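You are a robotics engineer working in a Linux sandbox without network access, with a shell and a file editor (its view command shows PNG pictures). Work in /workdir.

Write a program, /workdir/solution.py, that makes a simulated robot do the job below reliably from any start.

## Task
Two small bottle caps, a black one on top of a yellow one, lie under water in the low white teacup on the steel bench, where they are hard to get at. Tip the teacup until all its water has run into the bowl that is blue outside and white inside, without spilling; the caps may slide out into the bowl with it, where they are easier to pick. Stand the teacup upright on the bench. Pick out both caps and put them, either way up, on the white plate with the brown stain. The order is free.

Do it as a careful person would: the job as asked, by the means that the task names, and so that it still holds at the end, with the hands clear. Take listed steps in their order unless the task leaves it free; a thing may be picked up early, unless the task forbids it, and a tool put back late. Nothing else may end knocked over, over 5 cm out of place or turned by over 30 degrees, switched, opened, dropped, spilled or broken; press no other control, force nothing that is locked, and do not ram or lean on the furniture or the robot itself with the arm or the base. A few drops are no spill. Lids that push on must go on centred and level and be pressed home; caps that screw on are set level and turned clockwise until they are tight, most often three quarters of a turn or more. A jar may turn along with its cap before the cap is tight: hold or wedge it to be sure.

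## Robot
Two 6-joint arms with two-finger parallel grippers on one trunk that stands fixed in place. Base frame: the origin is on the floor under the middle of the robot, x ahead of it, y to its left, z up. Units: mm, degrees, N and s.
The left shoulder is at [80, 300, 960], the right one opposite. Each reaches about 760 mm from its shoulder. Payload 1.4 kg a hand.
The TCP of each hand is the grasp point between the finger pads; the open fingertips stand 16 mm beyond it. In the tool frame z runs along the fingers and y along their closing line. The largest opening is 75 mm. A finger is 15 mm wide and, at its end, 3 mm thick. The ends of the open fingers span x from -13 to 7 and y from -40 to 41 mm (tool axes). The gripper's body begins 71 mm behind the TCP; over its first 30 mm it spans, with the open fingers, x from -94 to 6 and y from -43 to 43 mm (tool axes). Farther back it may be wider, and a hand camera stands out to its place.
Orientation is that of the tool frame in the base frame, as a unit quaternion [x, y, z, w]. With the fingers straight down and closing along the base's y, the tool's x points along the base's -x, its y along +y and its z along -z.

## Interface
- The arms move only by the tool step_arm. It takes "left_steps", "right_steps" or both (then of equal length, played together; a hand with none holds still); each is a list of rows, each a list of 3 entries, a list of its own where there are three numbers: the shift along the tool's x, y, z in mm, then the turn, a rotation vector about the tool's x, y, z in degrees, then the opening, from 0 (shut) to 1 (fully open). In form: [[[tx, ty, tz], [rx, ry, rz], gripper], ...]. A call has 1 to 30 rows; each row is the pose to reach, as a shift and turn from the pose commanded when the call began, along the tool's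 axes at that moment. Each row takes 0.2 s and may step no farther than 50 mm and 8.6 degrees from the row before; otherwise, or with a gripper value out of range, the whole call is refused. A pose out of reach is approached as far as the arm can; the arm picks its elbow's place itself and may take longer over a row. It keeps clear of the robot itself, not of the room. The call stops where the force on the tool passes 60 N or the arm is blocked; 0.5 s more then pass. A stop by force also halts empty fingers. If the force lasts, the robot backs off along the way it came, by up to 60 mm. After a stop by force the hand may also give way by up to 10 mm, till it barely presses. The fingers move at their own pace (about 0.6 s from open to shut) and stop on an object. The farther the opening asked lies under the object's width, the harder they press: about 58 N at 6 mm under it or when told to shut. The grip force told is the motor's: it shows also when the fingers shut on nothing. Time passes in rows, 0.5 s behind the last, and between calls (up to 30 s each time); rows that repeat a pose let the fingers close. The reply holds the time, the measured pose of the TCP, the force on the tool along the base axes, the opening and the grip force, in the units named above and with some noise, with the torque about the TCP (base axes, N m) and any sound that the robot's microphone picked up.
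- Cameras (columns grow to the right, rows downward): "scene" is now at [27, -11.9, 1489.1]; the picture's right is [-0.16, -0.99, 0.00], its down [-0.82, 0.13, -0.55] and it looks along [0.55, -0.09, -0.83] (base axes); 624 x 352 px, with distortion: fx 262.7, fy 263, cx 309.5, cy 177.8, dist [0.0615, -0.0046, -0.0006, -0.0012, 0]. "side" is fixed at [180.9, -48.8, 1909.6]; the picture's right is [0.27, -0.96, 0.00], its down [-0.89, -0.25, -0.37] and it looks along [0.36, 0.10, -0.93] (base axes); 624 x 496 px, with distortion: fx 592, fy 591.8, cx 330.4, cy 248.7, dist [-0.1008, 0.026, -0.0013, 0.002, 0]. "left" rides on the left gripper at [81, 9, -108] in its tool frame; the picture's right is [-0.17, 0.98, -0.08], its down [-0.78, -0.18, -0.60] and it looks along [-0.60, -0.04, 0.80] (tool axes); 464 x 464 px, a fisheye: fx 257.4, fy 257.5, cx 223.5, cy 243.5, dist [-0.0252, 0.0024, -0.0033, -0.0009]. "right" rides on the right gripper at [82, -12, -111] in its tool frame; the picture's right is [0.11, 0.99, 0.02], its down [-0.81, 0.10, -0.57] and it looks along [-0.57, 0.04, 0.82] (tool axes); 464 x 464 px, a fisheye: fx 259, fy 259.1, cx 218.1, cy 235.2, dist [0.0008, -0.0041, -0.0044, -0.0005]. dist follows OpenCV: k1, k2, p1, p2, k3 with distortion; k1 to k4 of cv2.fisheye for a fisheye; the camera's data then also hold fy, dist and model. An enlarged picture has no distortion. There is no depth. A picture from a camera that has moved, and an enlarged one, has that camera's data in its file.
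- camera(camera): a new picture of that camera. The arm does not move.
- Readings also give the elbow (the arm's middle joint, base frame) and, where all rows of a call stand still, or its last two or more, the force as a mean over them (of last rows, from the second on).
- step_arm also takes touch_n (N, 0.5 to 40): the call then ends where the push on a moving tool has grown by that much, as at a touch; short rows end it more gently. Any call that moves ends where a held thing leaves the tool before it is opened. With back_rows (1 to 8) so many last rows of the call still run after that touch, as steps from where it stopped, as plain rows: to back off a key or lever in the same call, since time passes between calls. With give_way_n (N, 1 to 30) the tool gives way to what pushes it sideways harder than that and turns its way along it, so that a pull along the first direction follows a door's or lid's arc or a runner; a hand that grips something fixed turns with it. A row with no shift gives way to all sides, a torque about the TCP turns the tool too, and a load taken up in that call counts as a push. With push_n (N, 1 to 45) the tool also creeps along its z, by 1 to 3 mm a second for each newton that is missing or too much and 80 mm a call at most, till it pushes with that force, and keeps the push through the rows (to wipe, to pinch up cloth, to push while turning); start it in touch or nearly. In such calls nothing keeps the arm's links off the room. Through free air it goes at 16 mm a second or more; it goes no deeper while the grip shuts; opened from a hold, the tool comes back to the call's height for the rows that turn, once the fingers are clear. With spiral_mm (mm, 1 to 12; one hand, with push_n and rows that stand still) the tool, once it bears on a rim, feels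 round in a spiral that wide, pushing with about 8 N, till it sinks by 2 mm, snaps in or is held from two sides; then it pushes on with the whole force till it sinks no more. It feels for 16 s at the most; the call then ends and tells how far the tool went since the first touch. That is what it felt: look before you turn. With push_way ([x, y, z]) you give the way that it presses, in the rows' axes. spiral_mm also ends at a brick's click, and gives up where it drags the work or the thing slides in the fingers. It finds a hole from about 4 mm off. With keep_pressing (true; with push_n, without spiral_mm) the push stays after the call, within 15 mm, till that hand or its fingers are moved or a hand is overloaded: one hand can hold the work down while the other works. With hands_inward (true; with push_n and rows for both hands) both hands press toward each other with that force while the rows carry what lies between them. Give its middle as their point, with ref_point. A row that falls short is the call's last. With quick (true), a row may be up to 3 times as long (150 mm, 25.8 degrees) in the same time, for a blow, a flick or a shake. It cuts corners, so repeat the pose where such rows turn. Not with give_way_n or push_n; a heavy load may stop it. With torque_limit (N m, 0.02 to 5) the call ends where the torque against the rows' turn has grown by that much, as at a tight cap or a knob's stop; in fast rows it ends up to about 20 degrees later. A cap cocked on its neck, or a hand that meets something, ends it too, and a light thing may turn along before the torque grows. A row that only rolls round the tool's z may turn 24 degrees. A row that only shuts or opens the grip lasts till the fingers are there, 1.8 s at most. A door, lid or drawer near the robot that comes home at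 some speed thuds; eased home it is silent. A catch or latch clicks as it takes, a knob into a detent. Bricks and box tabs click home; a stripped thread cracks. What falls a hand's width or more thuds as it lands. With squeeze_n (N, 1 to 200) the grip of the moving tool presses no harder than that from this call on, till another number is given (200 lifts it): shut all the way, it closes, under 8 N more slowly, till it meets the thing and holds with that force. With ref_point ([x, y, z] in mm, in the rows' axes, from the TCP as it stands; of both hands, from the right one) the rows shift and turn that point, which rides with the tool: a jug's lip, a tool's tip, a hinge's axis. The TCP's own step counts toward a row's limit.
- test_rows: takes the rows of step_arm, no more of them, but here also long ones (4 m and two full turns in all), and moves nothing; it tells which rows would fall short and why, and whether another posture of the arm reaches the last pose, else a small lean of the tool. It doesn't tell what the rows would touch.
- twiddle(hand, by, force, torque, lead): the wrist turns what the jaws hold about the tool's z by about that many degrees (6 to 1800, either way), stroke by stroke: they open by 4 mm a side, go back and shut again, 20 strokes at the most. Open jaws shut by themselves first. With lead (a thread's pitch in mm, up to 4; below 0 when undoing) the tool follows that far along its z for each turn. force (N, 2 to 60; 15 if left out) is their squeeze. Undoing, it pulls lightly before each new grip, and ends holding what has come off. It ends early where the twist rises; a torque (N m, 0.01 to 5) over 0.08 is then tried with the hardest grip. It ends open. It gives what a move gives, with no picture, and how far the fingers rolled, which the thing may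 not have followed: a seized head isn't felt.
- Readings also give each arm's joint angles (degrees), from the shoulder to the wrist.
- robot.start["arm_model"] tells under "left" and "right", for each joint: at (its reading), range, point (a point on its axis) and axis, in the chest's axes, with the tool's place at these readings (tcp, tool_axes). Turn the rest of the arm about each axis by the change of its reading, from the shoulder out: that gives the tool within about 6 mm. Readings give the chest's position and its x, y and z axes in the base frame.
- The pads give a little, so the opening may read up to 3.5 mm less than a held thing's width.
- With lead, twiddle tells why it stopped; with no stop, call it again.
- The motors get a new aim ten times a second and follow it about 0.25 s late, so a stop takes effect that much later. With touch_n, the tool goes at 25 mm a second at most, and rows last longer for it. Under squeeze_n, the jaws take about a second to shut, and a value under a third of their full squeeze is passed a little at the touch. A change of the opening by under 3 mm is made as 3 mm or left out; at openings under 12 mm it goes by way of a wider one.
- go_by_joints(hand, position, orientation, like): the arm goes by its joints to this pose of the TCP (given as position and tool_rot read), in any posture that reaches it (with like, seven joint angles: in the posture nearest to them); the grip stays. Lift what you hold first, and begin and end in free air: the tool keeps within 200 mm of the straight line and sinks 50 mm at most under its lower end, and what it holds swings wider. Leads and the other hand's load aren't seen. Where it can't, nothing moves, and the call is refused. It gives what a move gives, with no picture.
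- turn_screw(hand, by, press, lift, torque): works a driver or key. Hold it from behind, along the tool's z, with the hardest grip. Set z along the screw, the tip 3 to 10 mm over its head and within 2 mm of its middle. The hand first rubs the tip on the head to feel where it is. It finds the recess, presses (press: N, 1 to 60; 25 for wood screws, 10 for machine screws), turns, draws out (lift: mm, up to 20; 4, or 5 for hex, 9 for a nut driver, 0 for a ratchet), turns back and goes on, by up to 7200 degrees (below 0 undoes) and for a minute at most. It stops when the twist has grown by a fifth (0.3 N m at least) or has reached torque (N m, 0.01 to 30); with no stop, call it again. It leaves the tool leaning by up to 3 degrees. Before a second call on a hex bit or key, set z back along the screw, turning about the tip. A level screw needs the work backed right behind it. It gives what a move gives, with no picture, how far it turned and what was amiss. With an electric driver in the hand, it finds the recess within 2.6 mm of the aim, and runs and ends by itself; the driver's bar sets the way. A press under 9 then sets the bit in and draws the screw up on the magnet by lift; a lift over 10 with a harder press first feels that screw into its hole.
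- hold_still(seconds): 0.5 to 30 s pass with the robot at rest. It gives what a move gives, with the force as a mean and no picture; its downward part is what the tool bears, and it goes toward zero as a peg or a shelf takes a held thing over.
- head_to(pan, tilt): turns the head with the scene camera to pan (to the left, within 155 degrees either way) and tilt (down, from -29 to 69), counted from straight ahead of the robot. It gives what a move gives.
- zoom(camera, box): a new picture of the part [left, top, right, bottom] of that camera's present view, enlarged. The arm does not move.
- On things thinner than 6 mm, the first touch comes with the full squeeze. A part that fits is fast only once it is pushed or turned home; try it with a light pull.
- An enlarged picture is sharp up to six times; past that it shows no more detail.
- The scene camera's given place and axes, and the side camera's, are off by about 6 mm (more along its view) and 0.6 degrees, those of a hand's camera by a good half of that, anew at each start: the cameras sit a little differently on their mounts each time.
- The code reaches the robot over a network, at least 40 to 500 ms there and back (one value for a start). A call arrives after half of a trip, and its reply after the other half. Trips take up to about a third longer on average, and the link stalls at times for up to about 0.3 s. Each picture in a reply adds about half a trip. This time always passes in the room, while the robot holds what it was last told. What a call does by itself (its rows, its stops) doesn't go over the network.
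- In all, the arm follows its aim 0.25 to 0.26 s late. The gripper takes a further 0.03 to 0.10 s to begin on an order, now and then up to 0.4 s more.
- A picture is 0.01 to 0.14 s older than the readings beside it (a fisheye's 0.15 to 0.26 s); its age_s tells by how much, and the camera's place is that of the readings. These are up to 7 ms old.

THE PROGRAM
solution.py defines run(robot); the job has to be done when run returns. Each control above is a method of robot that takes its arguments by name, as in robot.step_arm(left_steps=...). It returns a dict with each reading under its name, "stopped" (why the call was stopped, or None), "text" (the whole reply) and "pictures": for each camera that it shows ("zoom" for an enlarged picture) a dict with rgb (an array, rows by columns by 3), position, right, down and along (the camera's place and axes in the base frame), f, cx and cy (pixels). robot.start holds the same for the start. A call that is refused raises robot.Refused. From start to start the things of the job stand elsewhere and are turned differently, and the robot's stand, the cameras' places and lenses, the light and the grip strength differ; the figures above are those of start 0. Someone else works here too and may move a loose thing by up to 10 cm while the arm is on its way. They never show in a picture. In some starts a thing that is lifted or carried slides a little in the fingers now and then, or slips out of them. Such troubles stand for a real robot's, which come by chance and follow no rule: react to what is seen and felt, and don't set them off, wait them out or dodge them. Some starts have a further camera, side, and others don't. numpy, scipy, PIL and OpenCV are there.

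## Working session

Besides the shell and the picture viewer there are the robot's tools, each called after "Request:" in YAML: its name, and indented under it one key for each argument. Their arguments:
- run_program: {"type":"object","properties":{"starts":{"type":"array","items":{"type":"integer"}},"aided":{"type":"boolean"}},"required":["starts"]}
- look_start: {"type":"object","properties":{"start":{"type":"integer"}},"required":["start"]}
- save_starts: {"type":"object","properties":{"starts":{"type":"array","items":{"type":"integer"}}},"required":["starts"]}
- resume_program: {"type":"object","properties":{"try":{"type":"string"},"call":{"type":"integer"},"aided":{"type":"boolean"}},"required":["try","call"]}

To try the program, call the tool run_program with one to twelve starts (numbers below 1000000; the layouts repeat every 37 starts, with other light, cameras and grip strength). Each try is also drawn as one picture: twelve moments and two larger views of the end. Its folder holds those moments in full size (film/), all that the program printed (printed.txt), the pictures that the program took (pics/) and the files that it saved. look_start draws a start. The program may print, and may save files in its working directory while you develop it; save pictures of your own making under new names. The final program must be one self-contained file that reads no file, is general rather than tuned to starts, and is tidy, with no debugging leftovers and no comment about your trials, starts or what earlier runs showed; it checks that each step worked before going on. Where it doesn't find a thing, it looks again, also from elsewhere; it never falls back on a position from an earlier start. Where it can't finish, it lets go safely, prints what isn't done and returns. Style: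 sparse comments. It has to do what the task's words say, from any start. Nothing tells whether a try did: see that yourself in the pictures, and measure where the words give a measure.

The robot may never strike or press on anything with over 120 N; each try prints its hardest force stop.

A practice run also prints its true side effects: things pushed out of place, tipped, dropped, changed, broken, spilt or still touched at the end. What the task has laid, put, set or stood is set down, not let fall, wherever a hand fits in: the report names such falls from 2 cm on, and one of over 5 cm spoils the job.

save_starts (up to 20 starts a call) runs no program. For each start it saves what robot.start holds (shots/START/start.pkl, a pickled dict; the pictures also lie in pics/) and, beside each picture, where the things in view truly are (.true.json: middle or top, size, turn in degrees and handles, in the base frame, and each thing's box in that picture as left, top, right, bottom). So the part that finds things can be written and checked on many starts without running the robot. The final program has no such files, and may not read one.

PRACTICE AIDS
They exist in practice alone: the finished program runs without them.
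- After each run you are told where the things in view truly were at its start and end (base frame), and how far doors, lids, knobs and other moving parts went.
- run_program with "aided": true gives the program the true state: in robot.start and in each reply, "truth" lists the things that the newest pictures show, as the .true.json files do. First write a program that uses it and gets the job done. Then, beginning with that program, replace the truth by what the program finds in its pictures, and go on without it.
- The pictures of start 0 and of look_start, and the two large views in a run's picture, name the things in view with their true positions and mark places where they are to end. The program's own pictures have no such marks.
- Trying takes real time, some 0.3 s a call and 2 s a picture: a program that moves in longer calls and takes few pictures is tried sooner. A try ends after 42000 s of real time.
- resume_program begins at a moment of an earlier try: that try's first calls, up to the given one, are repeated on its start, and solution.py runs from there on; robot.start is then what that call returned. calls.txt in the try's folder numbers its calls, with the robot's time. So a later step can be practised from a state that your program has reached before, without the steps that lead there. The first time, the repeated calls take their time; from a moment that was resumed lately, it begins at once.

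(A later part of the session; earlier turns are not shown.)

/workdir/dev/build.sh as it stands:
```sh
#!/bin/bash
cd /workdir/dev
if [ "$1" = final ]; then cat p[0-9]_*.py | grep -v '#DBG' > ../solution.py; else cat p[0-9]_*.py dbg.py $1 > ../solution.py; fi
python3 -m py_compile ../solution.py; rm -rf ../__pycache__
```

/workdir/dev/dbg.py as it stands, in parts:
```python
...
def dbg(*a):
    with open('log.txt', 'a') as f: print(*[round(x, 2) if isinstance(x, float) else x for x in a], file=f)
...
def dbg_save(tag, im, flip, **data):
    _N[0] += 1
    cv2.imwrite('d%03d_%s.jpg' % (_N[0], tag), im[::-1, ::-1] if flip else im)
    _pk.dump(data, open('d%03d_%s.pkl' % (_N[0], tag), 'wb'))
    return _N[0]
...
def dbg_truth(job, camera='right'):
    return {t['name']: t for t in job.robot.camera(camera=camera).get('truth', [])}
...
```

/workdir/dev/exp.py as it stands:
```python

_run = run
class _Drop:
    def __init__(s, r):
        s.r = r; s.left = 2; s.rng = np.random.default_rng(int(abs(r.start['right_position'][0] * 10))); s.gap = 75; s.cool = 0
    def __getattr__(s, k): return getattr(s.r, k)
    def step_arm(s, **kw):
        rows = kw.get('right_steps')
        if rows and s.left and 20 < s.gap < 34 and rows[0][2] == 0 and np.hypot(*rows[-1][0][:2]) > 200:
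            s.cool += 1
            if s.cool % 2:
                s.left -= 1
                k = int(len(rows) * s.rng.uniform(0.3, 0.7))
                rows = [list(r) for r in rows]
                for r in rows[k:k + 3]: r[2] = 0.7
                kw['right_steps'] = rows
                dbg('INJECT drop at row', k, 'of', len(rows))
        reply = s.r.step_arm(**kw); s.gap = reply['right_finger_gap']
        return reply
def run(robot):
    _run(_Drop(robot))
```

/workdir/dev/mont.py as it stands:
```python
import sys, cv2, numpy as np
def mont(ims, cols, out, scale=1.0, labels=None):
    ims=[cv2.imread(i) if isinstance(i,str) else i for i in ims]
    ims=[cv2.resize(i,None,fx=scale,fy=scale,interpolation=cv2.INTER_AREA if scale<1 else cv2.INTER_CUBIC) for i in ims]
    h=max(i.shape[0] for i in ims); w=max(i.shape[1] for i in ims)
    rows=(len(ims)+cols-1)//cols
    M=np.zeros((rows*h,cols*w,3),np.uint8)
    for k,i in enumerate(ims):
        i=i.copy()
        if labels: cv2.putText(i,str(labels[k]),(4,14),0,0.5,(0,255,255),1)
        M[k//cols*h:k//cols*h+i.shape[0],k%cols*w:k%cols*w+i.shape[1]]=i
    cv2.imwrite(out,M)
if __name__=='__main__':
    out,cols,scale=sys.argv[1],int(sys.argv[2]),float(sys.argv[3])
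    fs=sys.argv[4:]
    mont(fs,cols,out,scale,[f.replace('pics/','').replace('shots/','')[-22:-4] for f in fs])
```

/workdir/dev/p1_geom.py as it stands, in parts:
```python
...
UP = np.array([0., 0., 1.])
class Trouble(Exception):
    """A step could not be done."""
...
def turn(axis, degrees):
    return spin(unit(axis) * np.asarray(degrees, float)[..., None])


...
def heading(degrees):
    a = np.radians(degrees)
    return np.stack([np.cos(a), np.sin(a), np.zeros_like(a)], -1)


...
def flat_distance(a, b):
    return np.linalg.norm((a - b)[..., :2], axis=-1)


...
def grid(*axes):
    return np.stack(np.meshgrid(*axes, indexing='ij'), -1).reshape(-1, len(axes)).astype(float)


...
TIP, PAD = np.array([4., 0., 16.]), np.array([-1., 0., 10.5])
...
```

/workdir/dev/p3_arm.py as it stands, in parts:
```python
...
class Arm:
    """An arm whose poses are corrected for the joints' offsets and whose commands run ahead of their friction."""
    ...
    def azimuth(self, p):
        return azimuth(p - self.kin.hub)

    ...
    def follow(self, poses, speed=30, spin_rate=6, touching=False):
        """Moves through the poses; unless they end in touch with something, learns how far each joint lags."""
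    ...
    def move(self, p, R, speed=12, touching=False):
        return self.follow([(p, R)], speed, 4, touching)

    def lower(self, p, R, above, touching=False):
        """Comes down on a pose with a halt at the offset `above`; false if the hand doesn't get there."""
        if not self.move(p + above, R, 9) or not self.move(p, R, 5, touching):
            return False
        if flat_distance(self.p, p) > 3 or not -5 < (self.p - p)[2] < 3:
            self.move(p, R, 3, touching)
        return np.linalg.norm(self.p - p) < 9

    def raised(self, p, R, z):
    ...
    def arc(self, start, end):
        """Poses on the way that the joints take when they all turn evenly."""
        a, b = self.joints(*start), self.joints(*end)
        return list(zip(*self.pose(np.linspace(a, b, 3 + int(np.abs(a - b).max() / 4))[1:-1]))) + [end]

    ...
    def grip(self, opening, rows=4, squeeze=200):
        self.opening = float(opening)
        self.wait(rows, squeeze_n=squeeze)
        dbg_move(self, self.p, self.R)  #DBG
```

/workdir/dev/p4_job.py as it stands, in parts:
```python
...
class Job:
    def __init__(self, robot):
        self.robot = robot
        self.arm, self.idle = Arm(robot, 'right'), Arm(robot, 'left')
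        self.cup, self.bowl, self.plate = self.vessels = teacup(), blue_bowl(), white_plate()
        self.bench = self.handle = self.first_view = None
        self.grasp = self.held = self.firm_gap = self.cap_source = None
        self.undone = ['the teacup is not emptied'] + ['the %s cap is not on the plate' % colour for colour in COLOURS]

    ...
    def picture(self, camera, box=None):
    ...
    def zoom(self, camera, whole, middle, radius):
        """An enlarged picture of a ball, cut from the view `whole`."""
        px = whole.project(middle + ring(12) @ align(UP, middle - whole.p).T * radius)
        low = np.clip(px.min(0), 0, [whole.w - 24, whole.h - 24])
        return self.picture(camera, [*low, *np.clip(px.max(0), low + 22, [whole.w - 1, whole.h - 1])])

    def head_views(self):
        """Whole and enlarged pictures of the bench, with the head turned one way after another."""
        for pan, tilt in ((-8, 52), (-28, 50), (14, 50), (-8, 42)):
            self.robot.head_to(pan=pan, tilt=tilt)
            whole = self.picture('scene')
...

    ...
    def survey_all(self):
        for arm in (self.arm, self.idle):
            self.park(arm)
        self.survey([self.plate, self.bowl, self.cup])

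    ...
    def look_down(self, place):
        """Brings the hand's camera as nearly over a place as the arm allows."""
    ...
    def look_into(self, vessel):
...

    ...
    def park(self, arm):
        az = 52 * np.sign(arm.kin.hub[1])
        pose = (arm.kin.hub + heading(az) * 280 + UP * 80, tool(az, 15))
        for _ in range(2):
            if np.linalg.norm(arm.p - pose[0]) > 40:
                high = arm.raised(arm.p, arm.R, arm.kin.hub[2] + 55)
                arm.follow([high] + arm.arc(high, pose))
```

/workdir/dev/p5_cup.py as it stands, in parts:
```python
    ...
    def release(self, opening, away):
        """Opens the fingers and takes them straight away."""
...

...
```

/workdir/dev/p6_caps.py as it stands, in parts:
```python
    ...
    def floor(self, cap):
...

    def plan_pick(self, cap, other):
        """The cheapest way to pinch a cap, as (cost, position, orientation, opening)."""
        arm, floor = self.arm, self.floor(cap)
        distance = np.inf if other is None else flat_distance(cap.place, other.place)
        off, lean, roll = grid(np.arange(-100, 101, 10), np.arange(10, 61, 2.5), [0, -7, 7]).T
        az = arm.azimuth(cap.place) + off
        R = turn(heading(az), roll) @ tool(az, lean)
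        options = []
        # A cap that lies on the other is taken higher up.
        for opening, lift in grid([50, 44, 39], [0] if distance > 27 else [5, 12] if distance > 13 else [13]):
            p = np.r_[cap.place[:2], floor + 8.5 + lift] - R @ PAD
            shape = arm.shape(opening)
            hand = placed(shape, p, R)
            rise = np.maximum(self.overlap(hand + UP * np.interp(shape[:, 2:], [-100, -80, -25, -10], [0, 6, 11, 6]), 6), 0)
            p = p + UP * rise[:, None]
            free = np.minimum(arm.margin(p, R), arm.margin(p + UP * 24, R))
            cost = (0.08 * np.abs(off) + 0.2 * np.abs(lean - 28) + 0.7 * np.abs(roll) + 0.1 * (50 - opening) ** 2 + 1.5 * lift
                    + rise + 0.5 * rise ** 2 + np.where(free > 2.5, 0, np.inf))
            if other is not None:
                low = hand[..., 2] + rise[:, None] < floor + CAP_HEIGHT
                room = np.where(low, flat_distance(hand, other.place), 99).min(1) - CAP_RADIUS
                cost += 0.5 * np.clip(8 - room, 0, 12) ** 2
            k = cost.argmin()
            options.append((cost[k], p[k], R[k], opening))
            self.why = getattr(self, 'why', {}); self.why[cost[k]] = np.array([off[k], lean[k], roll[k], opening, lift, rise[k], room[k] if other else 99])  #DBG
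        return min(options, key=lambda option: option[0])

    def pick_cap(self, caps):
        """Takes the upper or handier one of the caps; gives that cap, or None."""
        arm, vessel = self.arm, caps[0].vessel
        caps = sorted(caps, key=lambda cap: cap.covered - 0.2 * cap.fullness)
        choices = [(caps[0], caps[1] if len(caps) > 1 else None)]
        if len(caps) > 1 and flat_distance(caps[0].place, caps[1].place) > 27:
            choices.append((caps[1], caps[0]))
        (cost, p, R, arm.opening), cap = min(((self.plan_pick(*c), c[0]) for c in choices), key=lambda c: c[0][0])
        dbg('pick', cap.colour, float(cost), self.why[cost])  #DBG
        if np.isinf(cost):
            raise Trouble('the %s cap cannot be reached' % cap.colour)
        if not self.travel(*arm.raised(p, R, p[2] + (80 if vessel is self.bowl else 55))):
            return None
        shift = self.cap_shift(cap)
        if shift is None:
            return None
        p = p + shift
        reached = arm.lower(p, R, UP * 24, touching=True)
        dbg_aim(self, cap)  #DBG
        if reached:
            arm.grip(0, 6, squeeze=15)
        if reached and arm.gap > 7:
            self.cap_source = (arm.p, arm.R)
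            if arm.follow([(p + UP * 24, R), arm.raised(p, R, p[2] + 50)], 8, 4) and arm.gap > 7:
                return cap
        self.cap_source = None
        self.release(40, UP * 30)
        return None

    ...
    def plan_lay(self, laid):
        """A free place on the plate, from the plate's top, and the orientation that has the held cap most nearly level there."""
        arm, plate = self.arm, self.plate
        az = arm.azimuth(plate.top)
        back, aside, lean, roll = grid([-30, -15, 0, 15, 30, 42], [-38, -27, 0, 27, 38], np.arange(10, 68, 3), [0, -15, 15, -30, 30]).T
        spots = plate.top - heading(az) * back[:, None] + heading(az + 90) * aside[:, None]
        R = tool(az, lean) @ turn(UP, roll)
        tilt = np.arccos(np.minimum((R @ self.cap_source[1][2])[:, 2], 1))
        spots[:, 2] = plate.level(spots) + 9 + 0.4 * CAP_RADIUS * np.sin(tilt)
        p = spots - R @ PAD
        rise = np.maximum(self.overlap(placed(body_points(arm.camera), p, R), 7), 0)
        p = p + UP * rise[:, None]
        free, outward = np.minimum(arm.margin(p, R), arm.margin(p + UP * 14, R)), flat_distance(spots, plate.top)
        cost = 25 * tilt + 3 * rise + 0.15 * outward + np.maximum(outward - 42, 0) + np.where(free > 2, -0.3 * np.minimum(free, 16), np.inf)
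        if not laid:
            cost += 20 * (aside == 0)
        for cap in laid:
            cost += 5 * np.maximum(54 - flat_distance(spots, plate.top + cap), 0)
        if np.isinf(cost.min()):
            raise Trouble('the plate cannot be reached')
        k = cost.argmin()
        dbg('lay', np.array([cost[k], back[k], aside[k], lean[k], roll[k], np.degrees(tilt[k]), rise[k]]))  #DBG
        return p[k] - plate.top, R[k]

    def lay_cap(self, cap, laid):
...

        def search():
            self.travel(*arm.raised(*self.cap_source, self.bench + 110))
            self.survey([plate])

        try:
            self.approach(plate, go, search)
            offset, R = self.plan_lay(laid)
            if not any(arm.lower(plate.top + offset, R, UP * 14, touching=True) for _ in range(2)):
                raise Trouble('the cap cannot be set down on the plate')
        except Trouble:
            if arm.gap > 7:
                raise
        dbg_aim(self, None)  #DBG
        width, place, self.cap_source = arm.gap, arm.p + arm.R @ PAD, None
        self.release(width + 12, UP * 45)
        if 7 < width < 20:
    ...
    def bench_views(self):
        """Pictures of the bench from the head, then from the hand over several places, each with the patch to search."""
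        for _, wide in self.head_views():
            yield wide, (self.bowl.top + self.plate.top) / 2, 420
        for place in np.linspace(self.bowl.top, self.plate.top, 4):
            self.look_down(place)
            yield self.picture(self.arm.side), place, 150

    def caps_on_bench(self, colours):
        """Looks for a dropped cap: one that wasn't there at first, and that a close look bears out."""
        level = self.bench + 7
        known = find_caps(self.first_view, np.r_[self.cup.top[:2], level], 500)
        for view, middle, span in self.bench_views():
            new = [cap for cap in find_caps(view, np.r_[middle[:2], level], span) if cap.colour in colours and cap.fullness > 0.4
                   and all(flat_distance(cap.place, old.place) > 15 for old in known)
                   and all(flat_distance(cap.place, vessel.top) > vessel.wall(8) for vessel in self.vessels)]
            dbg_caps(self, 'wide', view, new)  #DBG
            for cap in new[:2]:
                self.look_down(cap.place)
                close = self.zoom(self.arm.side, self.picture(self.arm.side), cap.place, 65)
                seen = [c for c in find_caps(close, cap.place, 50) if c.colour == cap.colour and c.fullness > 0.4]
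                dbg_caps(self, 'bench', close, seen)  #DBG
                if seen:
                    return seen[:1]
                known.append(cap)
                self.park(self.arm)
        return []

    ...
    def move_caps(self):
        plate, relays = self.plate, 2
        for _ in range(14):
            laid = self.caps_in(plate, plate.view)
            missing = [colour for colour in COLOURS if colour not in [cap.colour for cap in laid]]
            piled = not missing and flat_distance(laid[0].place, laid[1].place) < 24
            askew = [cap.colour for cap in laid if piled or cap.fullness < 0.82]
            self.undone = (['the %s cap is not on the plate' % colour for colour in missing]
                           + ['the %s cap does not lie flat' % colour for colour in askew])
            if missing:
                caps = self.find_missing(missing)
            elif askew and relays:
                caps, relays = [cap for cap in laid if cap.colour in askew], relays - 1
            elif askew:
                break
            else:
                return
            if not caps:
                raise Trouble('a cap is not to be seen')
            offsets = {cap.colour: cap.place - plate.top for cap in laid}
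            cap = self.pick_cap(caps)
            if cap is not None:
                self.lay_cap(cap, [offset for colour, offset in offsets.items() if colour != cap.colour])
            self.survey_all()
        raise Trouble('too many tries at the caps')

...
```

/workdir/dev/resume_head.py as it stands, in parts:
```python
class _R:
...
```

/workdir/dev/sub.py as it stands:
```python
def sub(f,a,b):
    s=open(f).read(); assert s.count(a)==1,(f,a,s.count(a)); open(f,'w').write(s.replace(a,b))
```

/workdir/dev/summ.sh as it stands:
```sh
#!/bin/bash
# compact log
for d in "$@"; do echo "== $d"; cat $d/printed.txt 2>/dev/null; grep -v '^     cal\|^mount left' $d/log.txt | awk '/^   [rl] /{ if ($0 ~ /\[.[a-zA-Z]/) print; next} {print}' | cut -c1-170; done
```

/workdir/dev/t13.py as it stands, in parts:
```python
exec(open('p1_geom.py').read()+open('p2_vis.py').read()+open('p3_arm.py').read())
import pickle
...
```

```bash
cd /workdir/dev && python3 - <<'E'
from sub import sub
sub('p3_arm.py','''    def lower(self, p, R, above, touching=False):
        """Comes down on a pose with a halt at the offset `above`; false if the hand doesn't get there."""
        if not self.move(p + above, R, 9) or not self.move(p, R, 5, touching):
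            return False
        if flat_distance(self.p, p) > 3 or not -5 < (self.p - p)[2] < 3:
            self.move(p, R, 3, touching)
        return np.linalg.norm(self.p - p) < 9
''','''    def lower(self, p, R, above, touching=False, slack=8):
        """Comes down on a pose with a halt at the offset `above`; false if the hand doesn't get within `slack` of it."""
        for _ in range(2):
            if not self.move(p + above, R, 9) or not self.move(p, R, 5, touching):
                break
            if (self.p - p)[2] < slack:
                if flat_distance(self.p, p) > 3 or not -5 < (self.p - p)[2] < 3:
                    self.move(p, R, 3, touching)
                return np.linalg.norm(self.p - p) < slack + 1
        return False
''')
sub('p4_job.py',"""        self.arm, self.idle = Arm(robot, 'right'), Arm(robot, 'left')
""","""        self.arms = Arm(robot, 'right'), Arm(robot, 'left')
        self.arm = self.arms[0]
""")
sub('p4_job.py',"for arm in (self.arm, self.idle):","for arm in self.arms:")
sub('p4_job.py','''                arm.follow([high] + arm.arc(high, pose))
''','''                arm.follow([high] + arm.arc(high, pose))

    def use(self, arm):
        if arm is not self.arm:
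            self.park(self.arm)
            self.arm = arm
        if not arm.sightings:
            self.look_into(self.plate)
''')
sub('p6_caps.py','''    def plan_pick(self, cap, other):''','''    def plan_pick(self, arm, cap, other=None):''')
sub('p6_caps.py','''        arm, floor = self.arm, self.floor(cap)
''','''        floor = self.floor(cap)
''')
sub('p6_caps.py','grid([50, 44, 39], [0] if','grid([57, 50, 44, 39], [0] if')
sub('p6_caps.py','0.1 * (50 - opening) ** 2','0.04 * (57 - opening) ** 2')
sub('p6_caps.py','self.plan_pick(*c)','self.plan_pick(arm, *c)')
sub('p6_caps.py','grid([-30, -15, 0, 15, 30, 42],','grid([-30, -15, 0, 15, 30, 42, 60],')
sub('p6_caps.py','''            if not any(arm.lower(plate.top + offset, R, UP * 14, touching=True) for _ in range(2)):''','''            if not any(arm.lower(plate.top + offset, R, UP * 16, True, slack) for slack in (10, 16)):''')
sub('p6_caps.py','''        """Pictures of the bench from the head, then from the hand over several places, each with the patch to search."""
        for _, wide in self.head_views():
            yield wide, (self.bowl.top + self.plate.top) / 2, 420
        for place in np.linspace(self.bowl.top, self.plate.top, 4):
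            self.look_down(place)
            yield self.picture(self.arm.side), place, 150
''','''        """Pictures of the bench from the head, then from the hands of what the vessels hide, each with the patch to search."""
        self.park(self.arm)
        for _, wide in self.head_views():
            yield wide, (self.bowl.top + self.plate.top) / 2, 420
        right, left = self.arms
        for arm, vessel in ((right, self.cup), (right, self.bowl), (left, self.plate), (left, self.cup)):
            place = vessel.top + heading(azimuth(vessel.top)) * vessel.radius - UP * vessel.height
            self.use(arm)
            self.look_down(place)
            yield self.picture(arm.side), place, 200
''')
sub('p6_caps.py','''                self.look_down(cap.place)
                close =''','''                self.use(min(self.arms, key=lambda arm: self.plan_pick(arm, cap)[0]))
                self.look_down(cap.place)
                close =''')
sub('p6_caps.py','''            self.survey_all()
        raise Trouble('too many''','''            self.use(self.arms[0])
            self.survey_all()
        raise Trouble('too many''')
E
./build.sh exp.py; cat t15.py | head -40; cd ..; grep -h 'caps plate .*;.*;' runs/01[69]_*/log.txt runs/02[34]_*/log.txt | grep -o 'full [0-9.]*' | sort | uniq -c | tr '\n' ' '
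```

```text
from lib import *
class FR:
    def __init__(s,n): s.start=pickle.load(open(f'/workdir/shots/{n}/start.pkl','rb'))
def mkjob(s):
    j=Job(FR(s)); T=truth(s); j.bench=T['steel bench top']['top'][2]
    c=T['used teacup']; j.handle=c['yaw']
    j.cup.top=np.array(c['centre'])+UP*31-heading(c['yaw'])*12; j.bowl.top=np.array(T['used bowl']['centre'])+UP*34; j.plate.top=np.array(T['used plate']['centre'])+UP*10
    return j
if __name__=='__main__':
  for s in (6,4,9,28,0,21,34,3,29):
    j=mkjob(s); out=[]
    for a in range(0,180,30):
        az=j.arm.azimuth(j.bowl.top)
        c=[Cap(col,j.bowl.top-UP*50+heading(az+a)*16*k,1,0,j.bowl) for col,k in zip(COLOURS,(1,-1))]
        out.append('%d/%d/%d'%(min(j.plan_pick(c[0],c[1])[0],999),min(j.plan_pick(c[1],c[0])[0],999),min(999,max(j.plan_pick(x,None)[0] for x in c))))
    t=time.time(); o,R=j.plan_lay(8.5,tool(0,28)[2],[]); o2,R2=j.plan_lay(8.5,tool(0,28)[2],[o+R@PAD])
    print(s,out,o+R@PAD,round(angle(R[:,2],-UP)),o2+R2@PAD,round(angle(R2[:,2],-UP)))
      1 full 0.68       1 full 0.93       5 full 0.94       8 full 0.95      13 full 0.96      10 full 0.97       6 full 0.98       2 full 0.99       2 full 1.00       1 full 1.01       1 full 1.02 
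```

Request:
run_program:
  starts: [139,140,142,143]
  aided: true

```text
start 139: the program ran to its end; ended at 372 s after 195 calls; force stops 0; side effects: bottle/cap is still touched; picture: runs/025_start139/film.png
truly, at the start (base frame, mm): used teacup middle [545.0, -112.0, 884.0], turned -85.0 degrees; used bowl middle [621.0, -345.0, 887.0], turned -172.0 degrees; steel bench top top [715.0, 338.0, 853.0], turned -85.0 degrees; drink bottle cap middle [544.0, -100.0, 879.0], turned -85.0 degrees; used plate middle [574.0, 171.0, 863.0], turned -54.0 degrees; used paper cup middle [597.0, 368.0, 883.0], turned -79.0 degrees; steel bench drawer middle [546.0, 322.0, 712.0], slid to 0.0 (shut 0.0, open 605.0); used fork middle [421.0, 672.0, 864.0], turned -85.0 degrees; bread crumb middle [563.0, 635.0, 857.0], turned 11.0 degrees; used teaspoon middle [497.0, 733.0, 861.0], turned -93.0 degrees
truly, at the end (base frame, mm): used teacup middle [539.0, -111.0, 884.0], turned -98.0 degrees; used bowl middle [623.0, -354.0, 887.0], turned -174.0 degrees; steel bench top top [715.0, 338.0, 853.0], turned -85.0 degrees; drink bottle cap middle [571.0, 130.0, 866.0], turned -175.0 degrees; used plate middle [576.0, 170.0, 863.0], turned -54.0 degrees; lid middle [233.0, 525.0, 1030.0], turned -168.0 degrees; used fork middle [421.0, 672.0, 864.0], turned -85.0 degrees; used teaspoon middle [497.0, 733.0, 861.0], turned -93.0 degrees; dish brush middle [353.0, 867.0, 873.0], turned -85.0 degrees; used paper cup middle [597.0, 368.0, 883.0], turned -79.0 degrees
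truly, parts that move: steel bench drawer slides from 0 (shut) to 605 (open) mm: 0 at the start, 0 to 0 on the way, 0 at the end; pump bottle of dish soap pump slides from 0 (shut) to 13 (open) mm: -0 at the start, -0 to -0 on the way, -0 at the end
Not finished (a cap is not to be seen): the yellow cap is not on the plate.

start 140: the program ran to its end; ended at 377 s after 210 calls; force stops 0; side effects: none; picture: runs/025_start140/film.png
truly, at the start (base frame, mm): used teacup middle [560.0, -64.0, 889.0], turned -86.0 degrees; used bowl middle [515.0, -307.0, 892.0], turned -60.0 degrees; steel bench top top [739.0, 382.0, 858.0], turned -86.0 degrees; drink bottle cap middle [559.0, -52.0, 884.0], turned -86.0 degrees; used plate middle [542.0, 225.0, 868.0], turned -81.0 degrees; steel bench drawer middle [570.0, 370.0, 717.0], slid to 0.0 (shut 0.0, open 605.0); used paper cup middle [682.0, 478.0, 888.0], turned -110.0 degrees; used fork middle [453.0, 722.0, 869.0], turned -86.0 degrees
truly, at the end (base frame, mm): used teacup middle [559.0, -63.0, 889.0], turned -89.0 degrees; used bowl middle [517.0, -305.0, 892.0], turned -62.0 degrees; steel bench top top [739.0, 382.0, 858.0], turned -86.0 degrees; drink bottle cap middle [563.0, 223.0, 871.0], turned -160.0 degrees; used plate middle [544.0, 227.0, 868.0], turned -83.0 degrees; lid middle [503.0, 223.0, 871.0], turned -34.0 degrees; used fork middle [453.0, 722.0, 869.0], turned -86.0 degrees; used teaspoon middle [540.0, 776.0, 865.0], turned -120.0 degrees; dish brush middle [389.0, 918.0, 878.0], turned -86.0 degrees
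truly, parts that move: steel bench drawer slides from 0 (shut) to 605 (open) mm: 0 at the start, 0 to 0 on the way, 0 at the end; pump bottle of dish soap pump slides from 0 (shut) to 13 (open) mm: -0 at the start, -0 to -0 on the way, -0 at the end

start 142: the program ran to its end; ended at 376 s after 169 calls; force stops 0; side effects: none; picture: runs/025_start142/film.png
truly, at the start (base frame, mm): used teacup middle [489.0, -106.0, 883.0], turned -83.0 degrees; used bowl middle [552.0, -358.0, 886.0], turned -64.0 degrees; steel bench top top [649.0, 348.0, 852.0], turned -83.0 degrees; drink bottle cap middle [488.0, -94.0, 878.0], turned -83.0 degrees; used plate middle [524.0, 167.0, 862.0], turned -160.0 degrees; used paper cup middle [533.0, 412.0, 882.0], turned -94.0 degrees; steel bench drawer middle [481.0, 328.0, 711.0], slid to 0.0 (shut 0.0, open 605.0); used fork middle [348.0, 675.0, 863.0], turned -83.0 degrees; water bottle middle [605.0, 603.0, 959.0], turned 151.0 degrees; used teaspoon middle [453.0, 695.0, 859.0], turned -120.0 degrees; return tray middle [809.0, 292.0, 863.0], turned -61.0 degrees; pump bottle of dish soap middle [712.0, 577.0, 921.0], turned -83.0 degrees; bread crumb middle [535.0, 697.0, 856.0], turned -17.0 degrees; used mug middle [810.0, 447.0, 904.0], turned -41.0 degrees; bread crumb middle [522.0, 718.0, 855.0], turned -48.0 degrees; pump bottle of dish soap pump middle [711.0, 587.0, 1011.0], slid to -0.0 (shut 0.0, open 13.0)
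truly, at the end (base frame, mm): used teacup middle [487.0, -106.0, 883.0], turned -87.0 degrees; used bowl middle [552.0, -358.0, 886.0], turned -64.0 degrees; steel bench top top [649.0, 348.0, 852.0], turned -83.0 degrees; drink bottle cap middle [491.0, 174.0, 864.0], turned -30.0 degrees; used plate middle [523.0, 169.0, 862.0], turned -161.0 degrees; lid middle [546.0, 166.0, 865.0], turned 87.0 degrees; used fork middle [348.0, 675.0, 863.0], turned -83.0 degrees; used teaspoon middle [453.0, 695.0, 859.0], turned -120.0 degrees; used paper cup middle [533.0, 412.0, 882.0], turned -94.0 degrees; water bottle middle [605.0, 603.0, 959.0], turned 151.0 degrees; steel bench drawer middle [481.0, 328.0, 711.0], slid to 0.0 (shut 0.0, open 605.0)
truly, parts that move: steel bench drawer slides from 0 (shut) to 605 (open) mm: 0 at the start, 0 to 0 on the way, 0 at the end; pump bottle of dish soap pump slides from 0 (shut) to 13 (open) mm: -0 at the start, -0 to -0 on the way, -0 at the end

start 143: the program ran to its end; ended at 254 s after 125 calls; force stops 0; side effects: none; picture: runs/025_start143/film.png
truly, at the start (base frame, mm): used teacup middle [570.0, -133.0, 875.0], turned -85.0 degrees; used bowl middle [554.0, -361.0, 878.0], turned 166.0 degrees; steel bench top top [739.0, 317.0, 844.0], turned -85.0 degrees; drink bottle cap middle [569.0, -121.0, 870.0], turned -85.0 degrees; used plate middle [585.0, 176.0, 854.0], turned -84.0 degrees; steel bench drawer middle [570.0, 301.0, 702.0], slid to 0.0 (shut 0.0, open 605.0); used paper cup middle [666.0, 406.0, 873.0], turned -56.0 degrees; used fork middle [445.0, 650.0, 855.0], turned -85.0 degrees; used teaspoon middle [526.0, 690.0, 851.0], turned -121.0 degrees;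 bread crumb middle [653.0, 605.0, 847.0], turned 75.0 degrees; bread crumb middle [632.0, 669.0, 847.0], turned -18.0 degrees
truly, at the end (base frame, mm): used teacup middle [576.0, -137.0, 875.0], turned -71.0 degrees; used bowl middle [554.0, -361.0, 878.0], turned 166.0 degrees; steel bench top top [739.0, 317.0, 844.0], turned -85.0 degrees; drink bottle cap middle [580.0, 135.0, 856.0], turned 157.0 degrees; used plate middle [585.0, 176.0, 854.0], turned -84.0 degrees; lid middle [609.0, -93.0, 850.0], turned -130.0 degrees; used fork middle [445.0, 650.0, 855.0], turned -85.0 degrees; used teaspoon middle [526.0, 690.0, 851.0], turned -121.0 degrees; dish brush middle [376.0, 845.0, 864.0], turned -85.0 degrees
truly, parts that move: steel bench drawer slides from 0 (shut) to 605 (open) mm: 0 at the start, 0 to 0 on the way, 0 at the end; pump bottle of dish soap pump slides from 0 (shut) to 13 (open) mm: -0 at the start, -0 to -0 on the way, -0 at the end
Not finished (a cap is not to be seen): the yellow cap is not on the plate.
```

```bash
cd /workdir && for s in 139 142 143; do bash dev/summ.sh runs/025_start$s | sed -n '1p;/^water/,/^Traceback/p' | grep -v 'spot\|^lay\|^moved\|sight bowl\|wide$' | cut -c1-130; done; sed -n '/^pick yellow/h;//!H;$!d;x;p' runs/025_start139/log.txt | grep '^   [lr]' | head -12 | cut -c1-220
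```

```text
== runs/025_start139
water 0.0
12 caps plate
14 caps bowl yellow [ -3.  -18.5] full 0.99 cov 0.00; black [13.6 -0.2] full 0.74 cov 0.05;
pick yellow 17.66 [40.  27.5 -7.  50.   5.   0.  10.9]
16 caps hover yellow [ -0.2 -14.7] full 0.93 cov 0.00;
TRUE dri [11. -1. 15.] 0; lid [ -5. -19.  21.] 27; pad [ -4.5 -17.2  24.3]
INJECT drop at row 10 of 27
20 caps plate
22 caps bowl black [8.5 0.4] full 0.95 cov 0.00;
pick black 1.28 [10.  27.5  0.  57.   0.   0.3 99. ]
24 caps hover black [7.6 1.2] full 0.80 cov 0.00;
25 sight plate 1.0 [580.1 149.3 878.5] d [ 4.9 -3.4  0.3] tilt [ 1.3 -0.6]
29 caps plate black [ -8.8 -40.6] full 0.98 cov 0.00;
31 caps bowl
32 caps teacup
33 caps wide yellow [ 707.8 -122.1] full 0.98 cov 0.00;
34 caps bench yellow [ 706.3 -112.6] full 1.00 cov 0.00;
pick yellow 112.07 [10.  52.5  0.  57.   0.  13.6 99. ]
35 caps hover
INJECT drop at row 12 of 22
   r 223.1 [539 158 958] e [-0.5 -1.2  5.9] r0.5 F [2 2 2] q [39 27 88 30] g 24.7 0.0 ['heard: thud']
36 sight plate 1.0 [576.2 152.1 879.3] d [ 0.8 -0.7  1.1] tilt [ 1.3 -0.4]
TRUE dri [ -5. -40.  13.] 0; lid [  81. -117.    7.] 180; pad [-30.8   8.8  13.7]
40 caps plate black [ -9.  -39.5] full 0.97 cov 0.00;
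42 caps bowl
43 caps teacup
44 caps wide yellow [655.9  35.5] full 1.08 cov 0.00;
45 sight plate 0.95 [582.4 166.4 882.2] d [ 5.3 14.6  4. ] tilt [ 1.6 -0.7]
46 caps bench yellow [653.6  39.7] full 0.95 cov 0.00;
pick yellow 21.02 [-10.   45.    0.   57.    0.    4.9  99. ]
47 caps hover yellow [653.  35.] full 0.94 cov 0.00;
TRUE dri [-52. 484.  13.] 0; lid [ 32. 408.   7.] 180; pad [ 34.5 407.8  11. ]
48 sight plate 1.0 [576.  159.2 877.6] d [-1.9  7.  -1.1] tilt [-0.9 -0.1]
TRUE dri [ -5. -40.  13.] 0; lid [ 6. 29. 16.] 178; pad [ 5.8 26.9 15. ]
52 caps plate black [ -9. -39.] full 0.97 cov 0.00;
54 caps bowl
55 caps teacup
Traceback (most recent call last):
== runs/025_start142
water 0.0
12 caps plate
14 caps bowl black [ 13.4 -24.1] full 1.09 cov 0.00; yellow [ 4.2 10.2] full 0.88 cov 0.00;
pick yellow 8.46 [80.  27.5  0.  50.   0.   0.   8.2]
16 caps hover
TRUE dri [ 11. -22.  23.] 180; lid [ 4.  9. 15.] 180; pad [ 3.6 10.5 15.1]
INJECT drop at row 16 of 30
   r 134.3 [485 177 957] e [-1.4  0.1 -1.4] r0.4 F [-11 -11  -4] q [38 37 91  1] g 13.0 0.0 ['heard: thud']
17 sight plate 1.0 [514.2 181.6 881.7] d [-6.4  7.   4.8] tilt [-0.  -0.4]
TRUE dri [  35. -548.   23.] 180; lid [  87. -226.    7.] 180; pad [-28.9   8.2  17.5]
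21 caps plate
23 caps bowl black [  9.3 -26.3] full 1.11 cov 0.00;
pick black 15.46 [-60.   27.5   0.   44.    0.    1.9  99. ]
25 caps hover black [ 10.3 -28.5] full 1.07 cov 0.00;
TRUE dri [  7. -23.  23.] 180; lid [ 59. 299.   7.] 180; pad [  9.1 -26.2  20. ]
26 sight plate 1.0 [517.9 178.6 881.2] d [-2.7  4.1  4.3] tilt [ 0.2 -0.3]
TRUE dri [-33.   5.  19.] 165; lid [  87. -226.    7.] 180; pad [-29.2   9.   13.4]
30 caps plate black [-33.7   3.8] full 0.97 cov 0.00;
32 caps bowl
33 caps teacup
34 caps wide yellow [608.3 -48. ] full 0.94 cov 0.00;
35 caps bench yellow [606.  -44.2] full 1.00 cov 0.00;
pick yellow 2.87 [-10.   32.5   0.   57.    0.    0.8  99. ]
36 caps hover yellow [609.8 -47.8] full 1.01 cov 0.00;
TRUE dri [-61. 532.  12.] 180; lid [ 59. 299.   7.] 180; pad [ 61.1 297.4   7.6]
INJECT drop at row 4 of 15
37 sight plate 1.0 [517.9 180.4 881.5] d [-1.4  3.5  4.6] tilt [ 0.2 -0.4]
41 caps plate black [-33.7   3.8] full 0.97 cov 0.00;
43 caps bowl
44 caps teacup
45 caps wide yellow [614.2 -29.6] full 0.96 cov 0.00;
46 sight plate 0.98 [522.5 168.7 874.3] d [ 3.2 -8.2 -2.6] tilt [0.7 1.2]
47 caps bench yellow [618.7 -40.1] full 1.01 cov 0.00;
pick yellow 4.75 [ 0.  45.   0.  57.   0.   0.9 99. ]
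48 caps hover yellow [622.7 -32.3] full 1.07 cov 0.00;
49 sight plate 1.0 [522.7 180.  876. ] d [ 2.8  3.4 -0.8] tilt [-0.3 -0.9]
TRUE dri [-32.   5.  12.] 180; lid [23. -3. 14.] 179; pad [28.7 -8.3 13.7]
53 caps plate yellow [21.4 -3.8] full 0.97 cov 0.00; black [-34.    4.5] full 0.96 cov 0.00;
== runs/025_start143
water 0.0
12 caps plate
14 caps bowl black [15.2 21. ] full 0.96 cov 0.02; yellow [-11.9   6.1] full 0.93 cov 0.01;
pick yellow 6.98 [ 0.  22.5  0.  50.   0.   1.8  7. ]
16 caps hover yellow [-11.4   7.1] full 0.89 cov 0.00;
TRUE dri [14. 20. 21.] 180; lid [-13.   6.  14.] 180; pad [-12.    7.   22.6]
INJECT drop at row 14 of 27
TRUE dri [ -17. -517.   21.] 180; lid [  24. -269.    6.] 180; pad [ -4.4 -38.8  96.3]
20 caps plate
22 caps bowl black [15.1 20. ] full 0.99 cov 0.00;
pick black 11.39 [60. 25.  0. 50.  0.  2. 99.]
24 caps hover black [15.1 25. ] full 1.03 cov 0.00;
TRUE dri [14. 20. 21.] 180; pad [12.8 22.1 19.9]
25 sight plate 1.0 [585.  176.9 869.8] d [0.7 3.2 6.7] tilt [-0.  -0.9]
TRUE dri [ -6. -43.  23.] 153; pad [ -4.9 -40.1  18.4]
29 caps plate black [ -7.6 -42. ] full 0.99 cov 0.00;
31 caps bowl
32 caps teacup
39 sight plate 0.95 [585.2 172.6 866.6] d [ 0.9 -1.   3.6] tilt [ 0.8 -0.7]
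Traceback (most recent call last):
```

```bash
cd /workdir && ls runs/025_start139/pics | tail -30 | tr '\n' ' '; python3 dev/mont.py /tmp/m.png 4 1.0 runs/025_start139/d04[78]*.jpg runs/025_start139/d06[23]*.jpg; grep '^   l' runs/025_start139/log.txt | tail -5; tail -60 runs/025_start139/calls.txt | cut -c1-200 | head -24
```

```text
199_zoom.json 199_zoom.png 201_right.json 201_right.png 202_zoom.json 202_zoom.png 206_scene.json 206_scene.png 207_zoom.json 207_zoom.png 209_scene.json 209_scene.png 210_zoom.json 210_zoom.png 212_scene.json 212_scene.png 213_zoom.json 213_zoom.png 215_scene.json 215_scene.png 216_zoom.json 216_zoom.png 218_right.json 218_right.png 220_right.json 220_right.png 224_left.json 224_left.png 226_left.json 226_left.png    l 305.9 [575 185 924] e [-1.6  0.4  0.7] r0.5 F [ 0  0 -3] q [92 14 86 -4] g 42.8 0.2 
   l 311.3 [ 233  521 1040] e [-2.  -2.  -2.4] r0.5 F [2 1 0] q [90 75 90 -1] g 42.8 0.1 
   l 359.9 [616 102 983] e [ 2.  -3.   2.5] r1.2 F [-10   6  -3] q [ 38  55  97 -64] g 42.8 0.1 
   l 363.3 [ 457 -131  993] e [-0.5 -1.8  1.3] r0.4 F [-4  6 -2] q [ 28  69  96 -94] g 42.8 0.1 
   l 372.2 [ 233  521 1040] e [0.7 1.1 1.3] r0.5 F [2 2 2] q [89 75 90 -2] g 42.8 0.1 
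136 260.7 s zoom
137 267.4 s step_arm
138 267.4 s camera
139 274.4 s step_arm
140 275.6 s step_arm
141 275.7 s camera
142 276.5 s step_arm
143 276.6 s camera
144 276.7 s zoom
145 282.5 s step_arm
146 282.6 s camera
147 284.6 s step_arm
148 287.3 s step_arm
149 287.3 s camera
150 291.2 s step_arm
151 293.8 s step_arm
152 297.1 s step_arm
153 297.2 s camera
154 300.0 s step_arm
155 301.8 s step_arm
156 301.9 s camera
157 303.7 s step_arm
158 305.9 s step_arm
159 311.3 s step_arm
```

View /tmp/m.png

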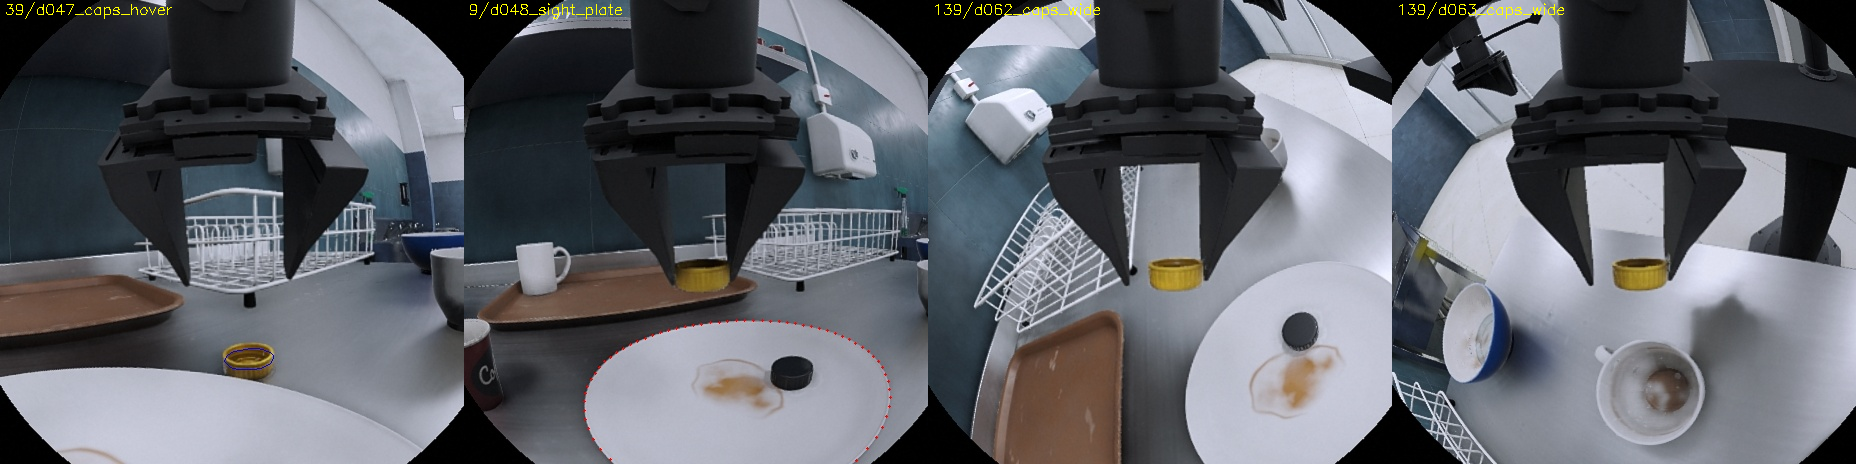

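```bash
cd /workdir/dev && cp exp.py exp_drop.py && cat resume_head.py > exp.py && cat >> exp.py <<'E'
def run(robot):
    j = Job(_R(robot)); arm = j.arm = j.arms[1]
    p, R = arm.p - UP * 45, arm.R
    for k in range(5):
        arm.grip(0, 6, squeeze=15); print('gap', arm.gap)
        if arm.gap < 7: break
        arm.lower(p - UP * (0 if k < 2 else 5), R, UP * 16, True)
        j.release(arm.gap + 12, UP * 32)
        dbg_save('rel', j.picture('left').rgb[..., ::-1], True)
E
./build.sh exp.py
```

```text
(no output)
```

Request:
resume_program:
  try: "025_start139"
  call: 158
  aided: true

```text
start 139: the program ran to its end; ended at 366 s after 36 calls; force stops 0; side effects: bottle/cap is still touched; picture: runs/026_start139/film.png
truly, at the start (base frame, mm): used teacup middle [545.0, -112.0, 884.0], turned -85.0 degrees; used bowl middle [621.0, -345.0, 887.0], turned -172.0 degrees; steel bench top top [715.0, 338.0, 853.0], turned -85.0 degrees; drink bottle cap middle [544.0, -100.0, 879.0], turned -85.0 degrees; used plate middle [574.0, 171.0, 863.0], turned -54.0 degrees; used paper cup middle [597.0, 368.0, 883.0], turned -79.0 degrees; steel bench drawer middle [546.0, 322.0, 712.0], slid to 0.0 (shut 0.0, open 605.0); used fork middle [421.0, 672.0, 864.0], turned -85.0 degrees; bread crumb middle [563.0, 635.0, 857.0], turned 11.0 degrees; used teaspoon middle [497.0, 733.0, 861.0], turned -93.0 degrees
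truly, at the end (base frame, mm): used teacup middle [539.0, -111.0, 884.0], turned -98.0 degrees; used bowl middle [623.0, -354.0, 887.0], turned -174.0 degrees; steel bench top top [715.0, 338.0, 853.0], turned -85.0 degrees; drink bottle cap middle [571.0, 130.0, 866.0], turned -175.0 degrees; used plate middle [576.0, 170.0, 863.0], turned -54.0 degrees; lid middle [581.0, 194.0, 902.0], turned 128.0 degrees; used paper cup middle [597.0, 368.0, 883.0], turned -79.0 degrees; steel bench drawer middle [546.0, 322.0, 712.0], slid to 0.0 (shut 0.0, open 605.0); return tray middle [902.0, 256.0, 864.0], turned -85.0 degrees; pump bottle of dish soap middle [783.0, 566.0, 922.0], turned -85.0 degrees; used mug middle [964.0, 397.0, 905.0], turned -65.0 degrees; pump bottle of dish soap pump middle [782.0, 576.0, 1012.0], slid to -0.0 (shut 0.0, open 13.0)
truly, parts that move: steel bench drawer slides from 0 (shut) to 605 (open) mm: 0 at the start, 0 to 0 on the way, 0 at the end; cleaning pail handle turns from 93 (shut) to -93 (open) degrees: 93 at the start, 93 to 93 on the way, 93 at the end; pump bottle of dish soap pump slides from 0 (shut) to 13 (open) mm: -0 at the start, -0 to -0 on the way, -0 at the end
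gap 31.1
gap 31.1
gap 31.0
gap 31.0
gap 31.0
```

```bash
cd /workdir/dev && cat resume_head.py > exp.py && cat >> exp.py <<'E'
def run(robot):
    j = Job(_R(robot)); arm = j.arm = j.arms[1]
    p, R = arm.p - UP * 45, arm.R
    def look(tag):
        v = j.picture('left'); dbg_save(tag, j.zoom('left', v, arm.p + arm.R @ PAD, 45).rgb[..., ::-1], True)
        T = dbg_truth(j, 'left'); dbg(tag, T.get('lid', {}).get('centre'), T.get('lid', {}).get('tilt'))
    look('start')
    arm.grip(75, 8); look('open')
    arm.grip(50, 4)
    fwd = heading(azimuth(R[:, 2]))
    for a in (12, 22, 32):
        Q = turn(fwd, -a) @ R
        arm.lower(p + UP * (25 * np.sin(np.radians(a)) - 6), Q, UP * 20, True); look('tilt%d' % a)
        arm.move(p + UP * 32, R); look('up')
E
./build.sh exp.py
```

```text
(no output)
```

Request:
resume_program:
  try: "025_start139"
  call: 158
  aided: true

```text
start 139: the program ran to its end; ended at 337 s after 38 calls; force stops 0; side effects: bottle/cap is still touched; picture: runs/027_start139/film.png
truly, at the start (base frame, mm): used teacup middle [545.0, -112.0, 884.0], turned -85.0 degrees; used bowl middle [621.0, -345.0, 887.0], turned -172.0 degrees; steel bench top top [715.0, 338.0, 853.0], turned -85.0 degrees; drink bottle cap middle [544.0, -100.0, 879.0], turned -85.0 degrees; used plate middle [574.0, 171.0, 863.0], turned -54.0 degrees; used paper cup middle [597.0, 368.0, 883.0], turned -79.0 degrees; steel bench drawer middle [546.0, 322.0, 712.0], slid to 0.0 (shut 0.0, open 605.0); used fork middle [421.0, 672.0, 864.0], turned -85.0 degrees; bread crumb middle [563.0, 635.0, 857.0], turned 11.0 degrees; used teaspoon middle [497.0, 733.0, 861.0], turned -93.0 degrees
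truly, at the end (base frame, mm): used teacup middle [539.0, -111.0, 884.0], turned -98.0 degrees; used bowl middle [623.0, -354.0, 887.0], turned -174.0 degrees; steel bench top top [715.0, 338.0, 853.0], turned -85.0 degrees; drink bottle cap middle [571.0, 130.0, 866.0], turned -175.0 degrees; used plate middle [576.0, 170.0, 863.0], turned -54.0 degrees; lid middle [581.0, 192.0, 905.0], turned 128.0 degrees; used paper cup middle [597.0, 368.0, 883.0], turned -79.0 degrees; steel bench drawer middle [546.0, 322.0, 712.0], slid to 0.0 (shut 0.0, open 605.0); return tray middle [902.0, 256.0, 864.0], turned -85.0 degrees; pump bottle of dish soap middle [783.0, 566.0, 922.0], turned -85.0 degrees; used mug middle [964.0, 397.0, 905.0], turned -65.0 degrees; pump bottle of dish soap pump middle [782.0, 576.0, 1012.0], slid to -0.0 (shut 0.0, open 13.0)
truly, parts that move: steel bench drawer slides from 0 (shut) to 605 (open) mm: 0 at the start, 0 to 0 on the way, 0 at the end; pump bottle of dish soap pump slides from 0 (shut) to 13 (open) mm: -0 at the start, -0 to -0 on the way, -0 at the end
```

```bash
cd /workdir && cut -c1-140 runs/027_start139/log.txt; python3 dev/mont.py /tmp/m.png 4 0.9 runs/027_start139/d*.jpg
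```

```text
has model True
start [578.0, 194.0, 914.0] 178
   l 309.0 [575 201 926] e [0. 0. 0.] r0.0 F [ 0 -1 -3] q [92 15 86 -4] g 74.9 0.1 
mount left 0.65 [ 3.2 -2.8  2.4]
open [574.0, 178.0, 914.0] 178
   l 311.1 [576 201 928] e [0. 0. 0.] r0.0 F [-1 -1 -2] q [91 15 86 -4] g 49.9 0.0 
   l 313.1 [575 201 900] e [ 3.4  0.4 10.7] r1.2 F [-1 -1  1] q [94 10 75  1] g 49.9 0.1 
   l 315.7 [575 201 880] e [0.9 0.7 4.5] r0.3 F [0 0 2] q [96  6 75  0] g 49.9 0.0 
   l 317.3 [575 201 880] e [0.3 0.7 2.6] r0.3 F [-1  0  2] q [97  6 75  0] g 49.9 0.0 
tilt12 [578.0, 189.0, 874.0] 169
   l 319.5 [575 201 913] e [2.2 1.8 7.6] r0.7 F [ 0  1 -3] q [93 12 86 -4] g 49.9 0.0 
up [580.0, 195.0, 908.0] 177
   l 322.3 [575 201 904] e [0.6 0.2 3.7] r0.6 F [0 0 2] q [93  9 65  5] g 49.9 0.1 
   l 324.5 [575 201 884] e [0.5 1.9 2. ] r0.1 F [-1 -1  2] q [95  6 66  5] g 49.9 0.0 
tilt22 [578.0, 190.0, 880.0] 159
   l 327.3 [575 201 913] e [1.1 0.  2.6] r0.4 F [ 1  0 -3] q [93 12 86 -4] g 49.9 0.1 
up [579.0, 193.0, 903.0] 178
   l 330.5 [575 201 908] e [1.5 0.6 4.9] r0.6 F [-3 -1  1] q [92  9 57 11] g 49.9 0.1 
   l 332.9 [575 201 888] e [-0.3  0.   2.5] r0.2 F [0 0 0] q [94  5 57 11] g 49.9 0.1 
tilt32 [577.0, 187.0, 887.0] 149
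   l 336.2 [575 201 913] e [ 2.9 -0.6  3.7] r0.7 F [ 4  0 -2] q [93 12 86 -5] g 49.9 0.1 
up [581.0, 192.0, 905.0] 177
```

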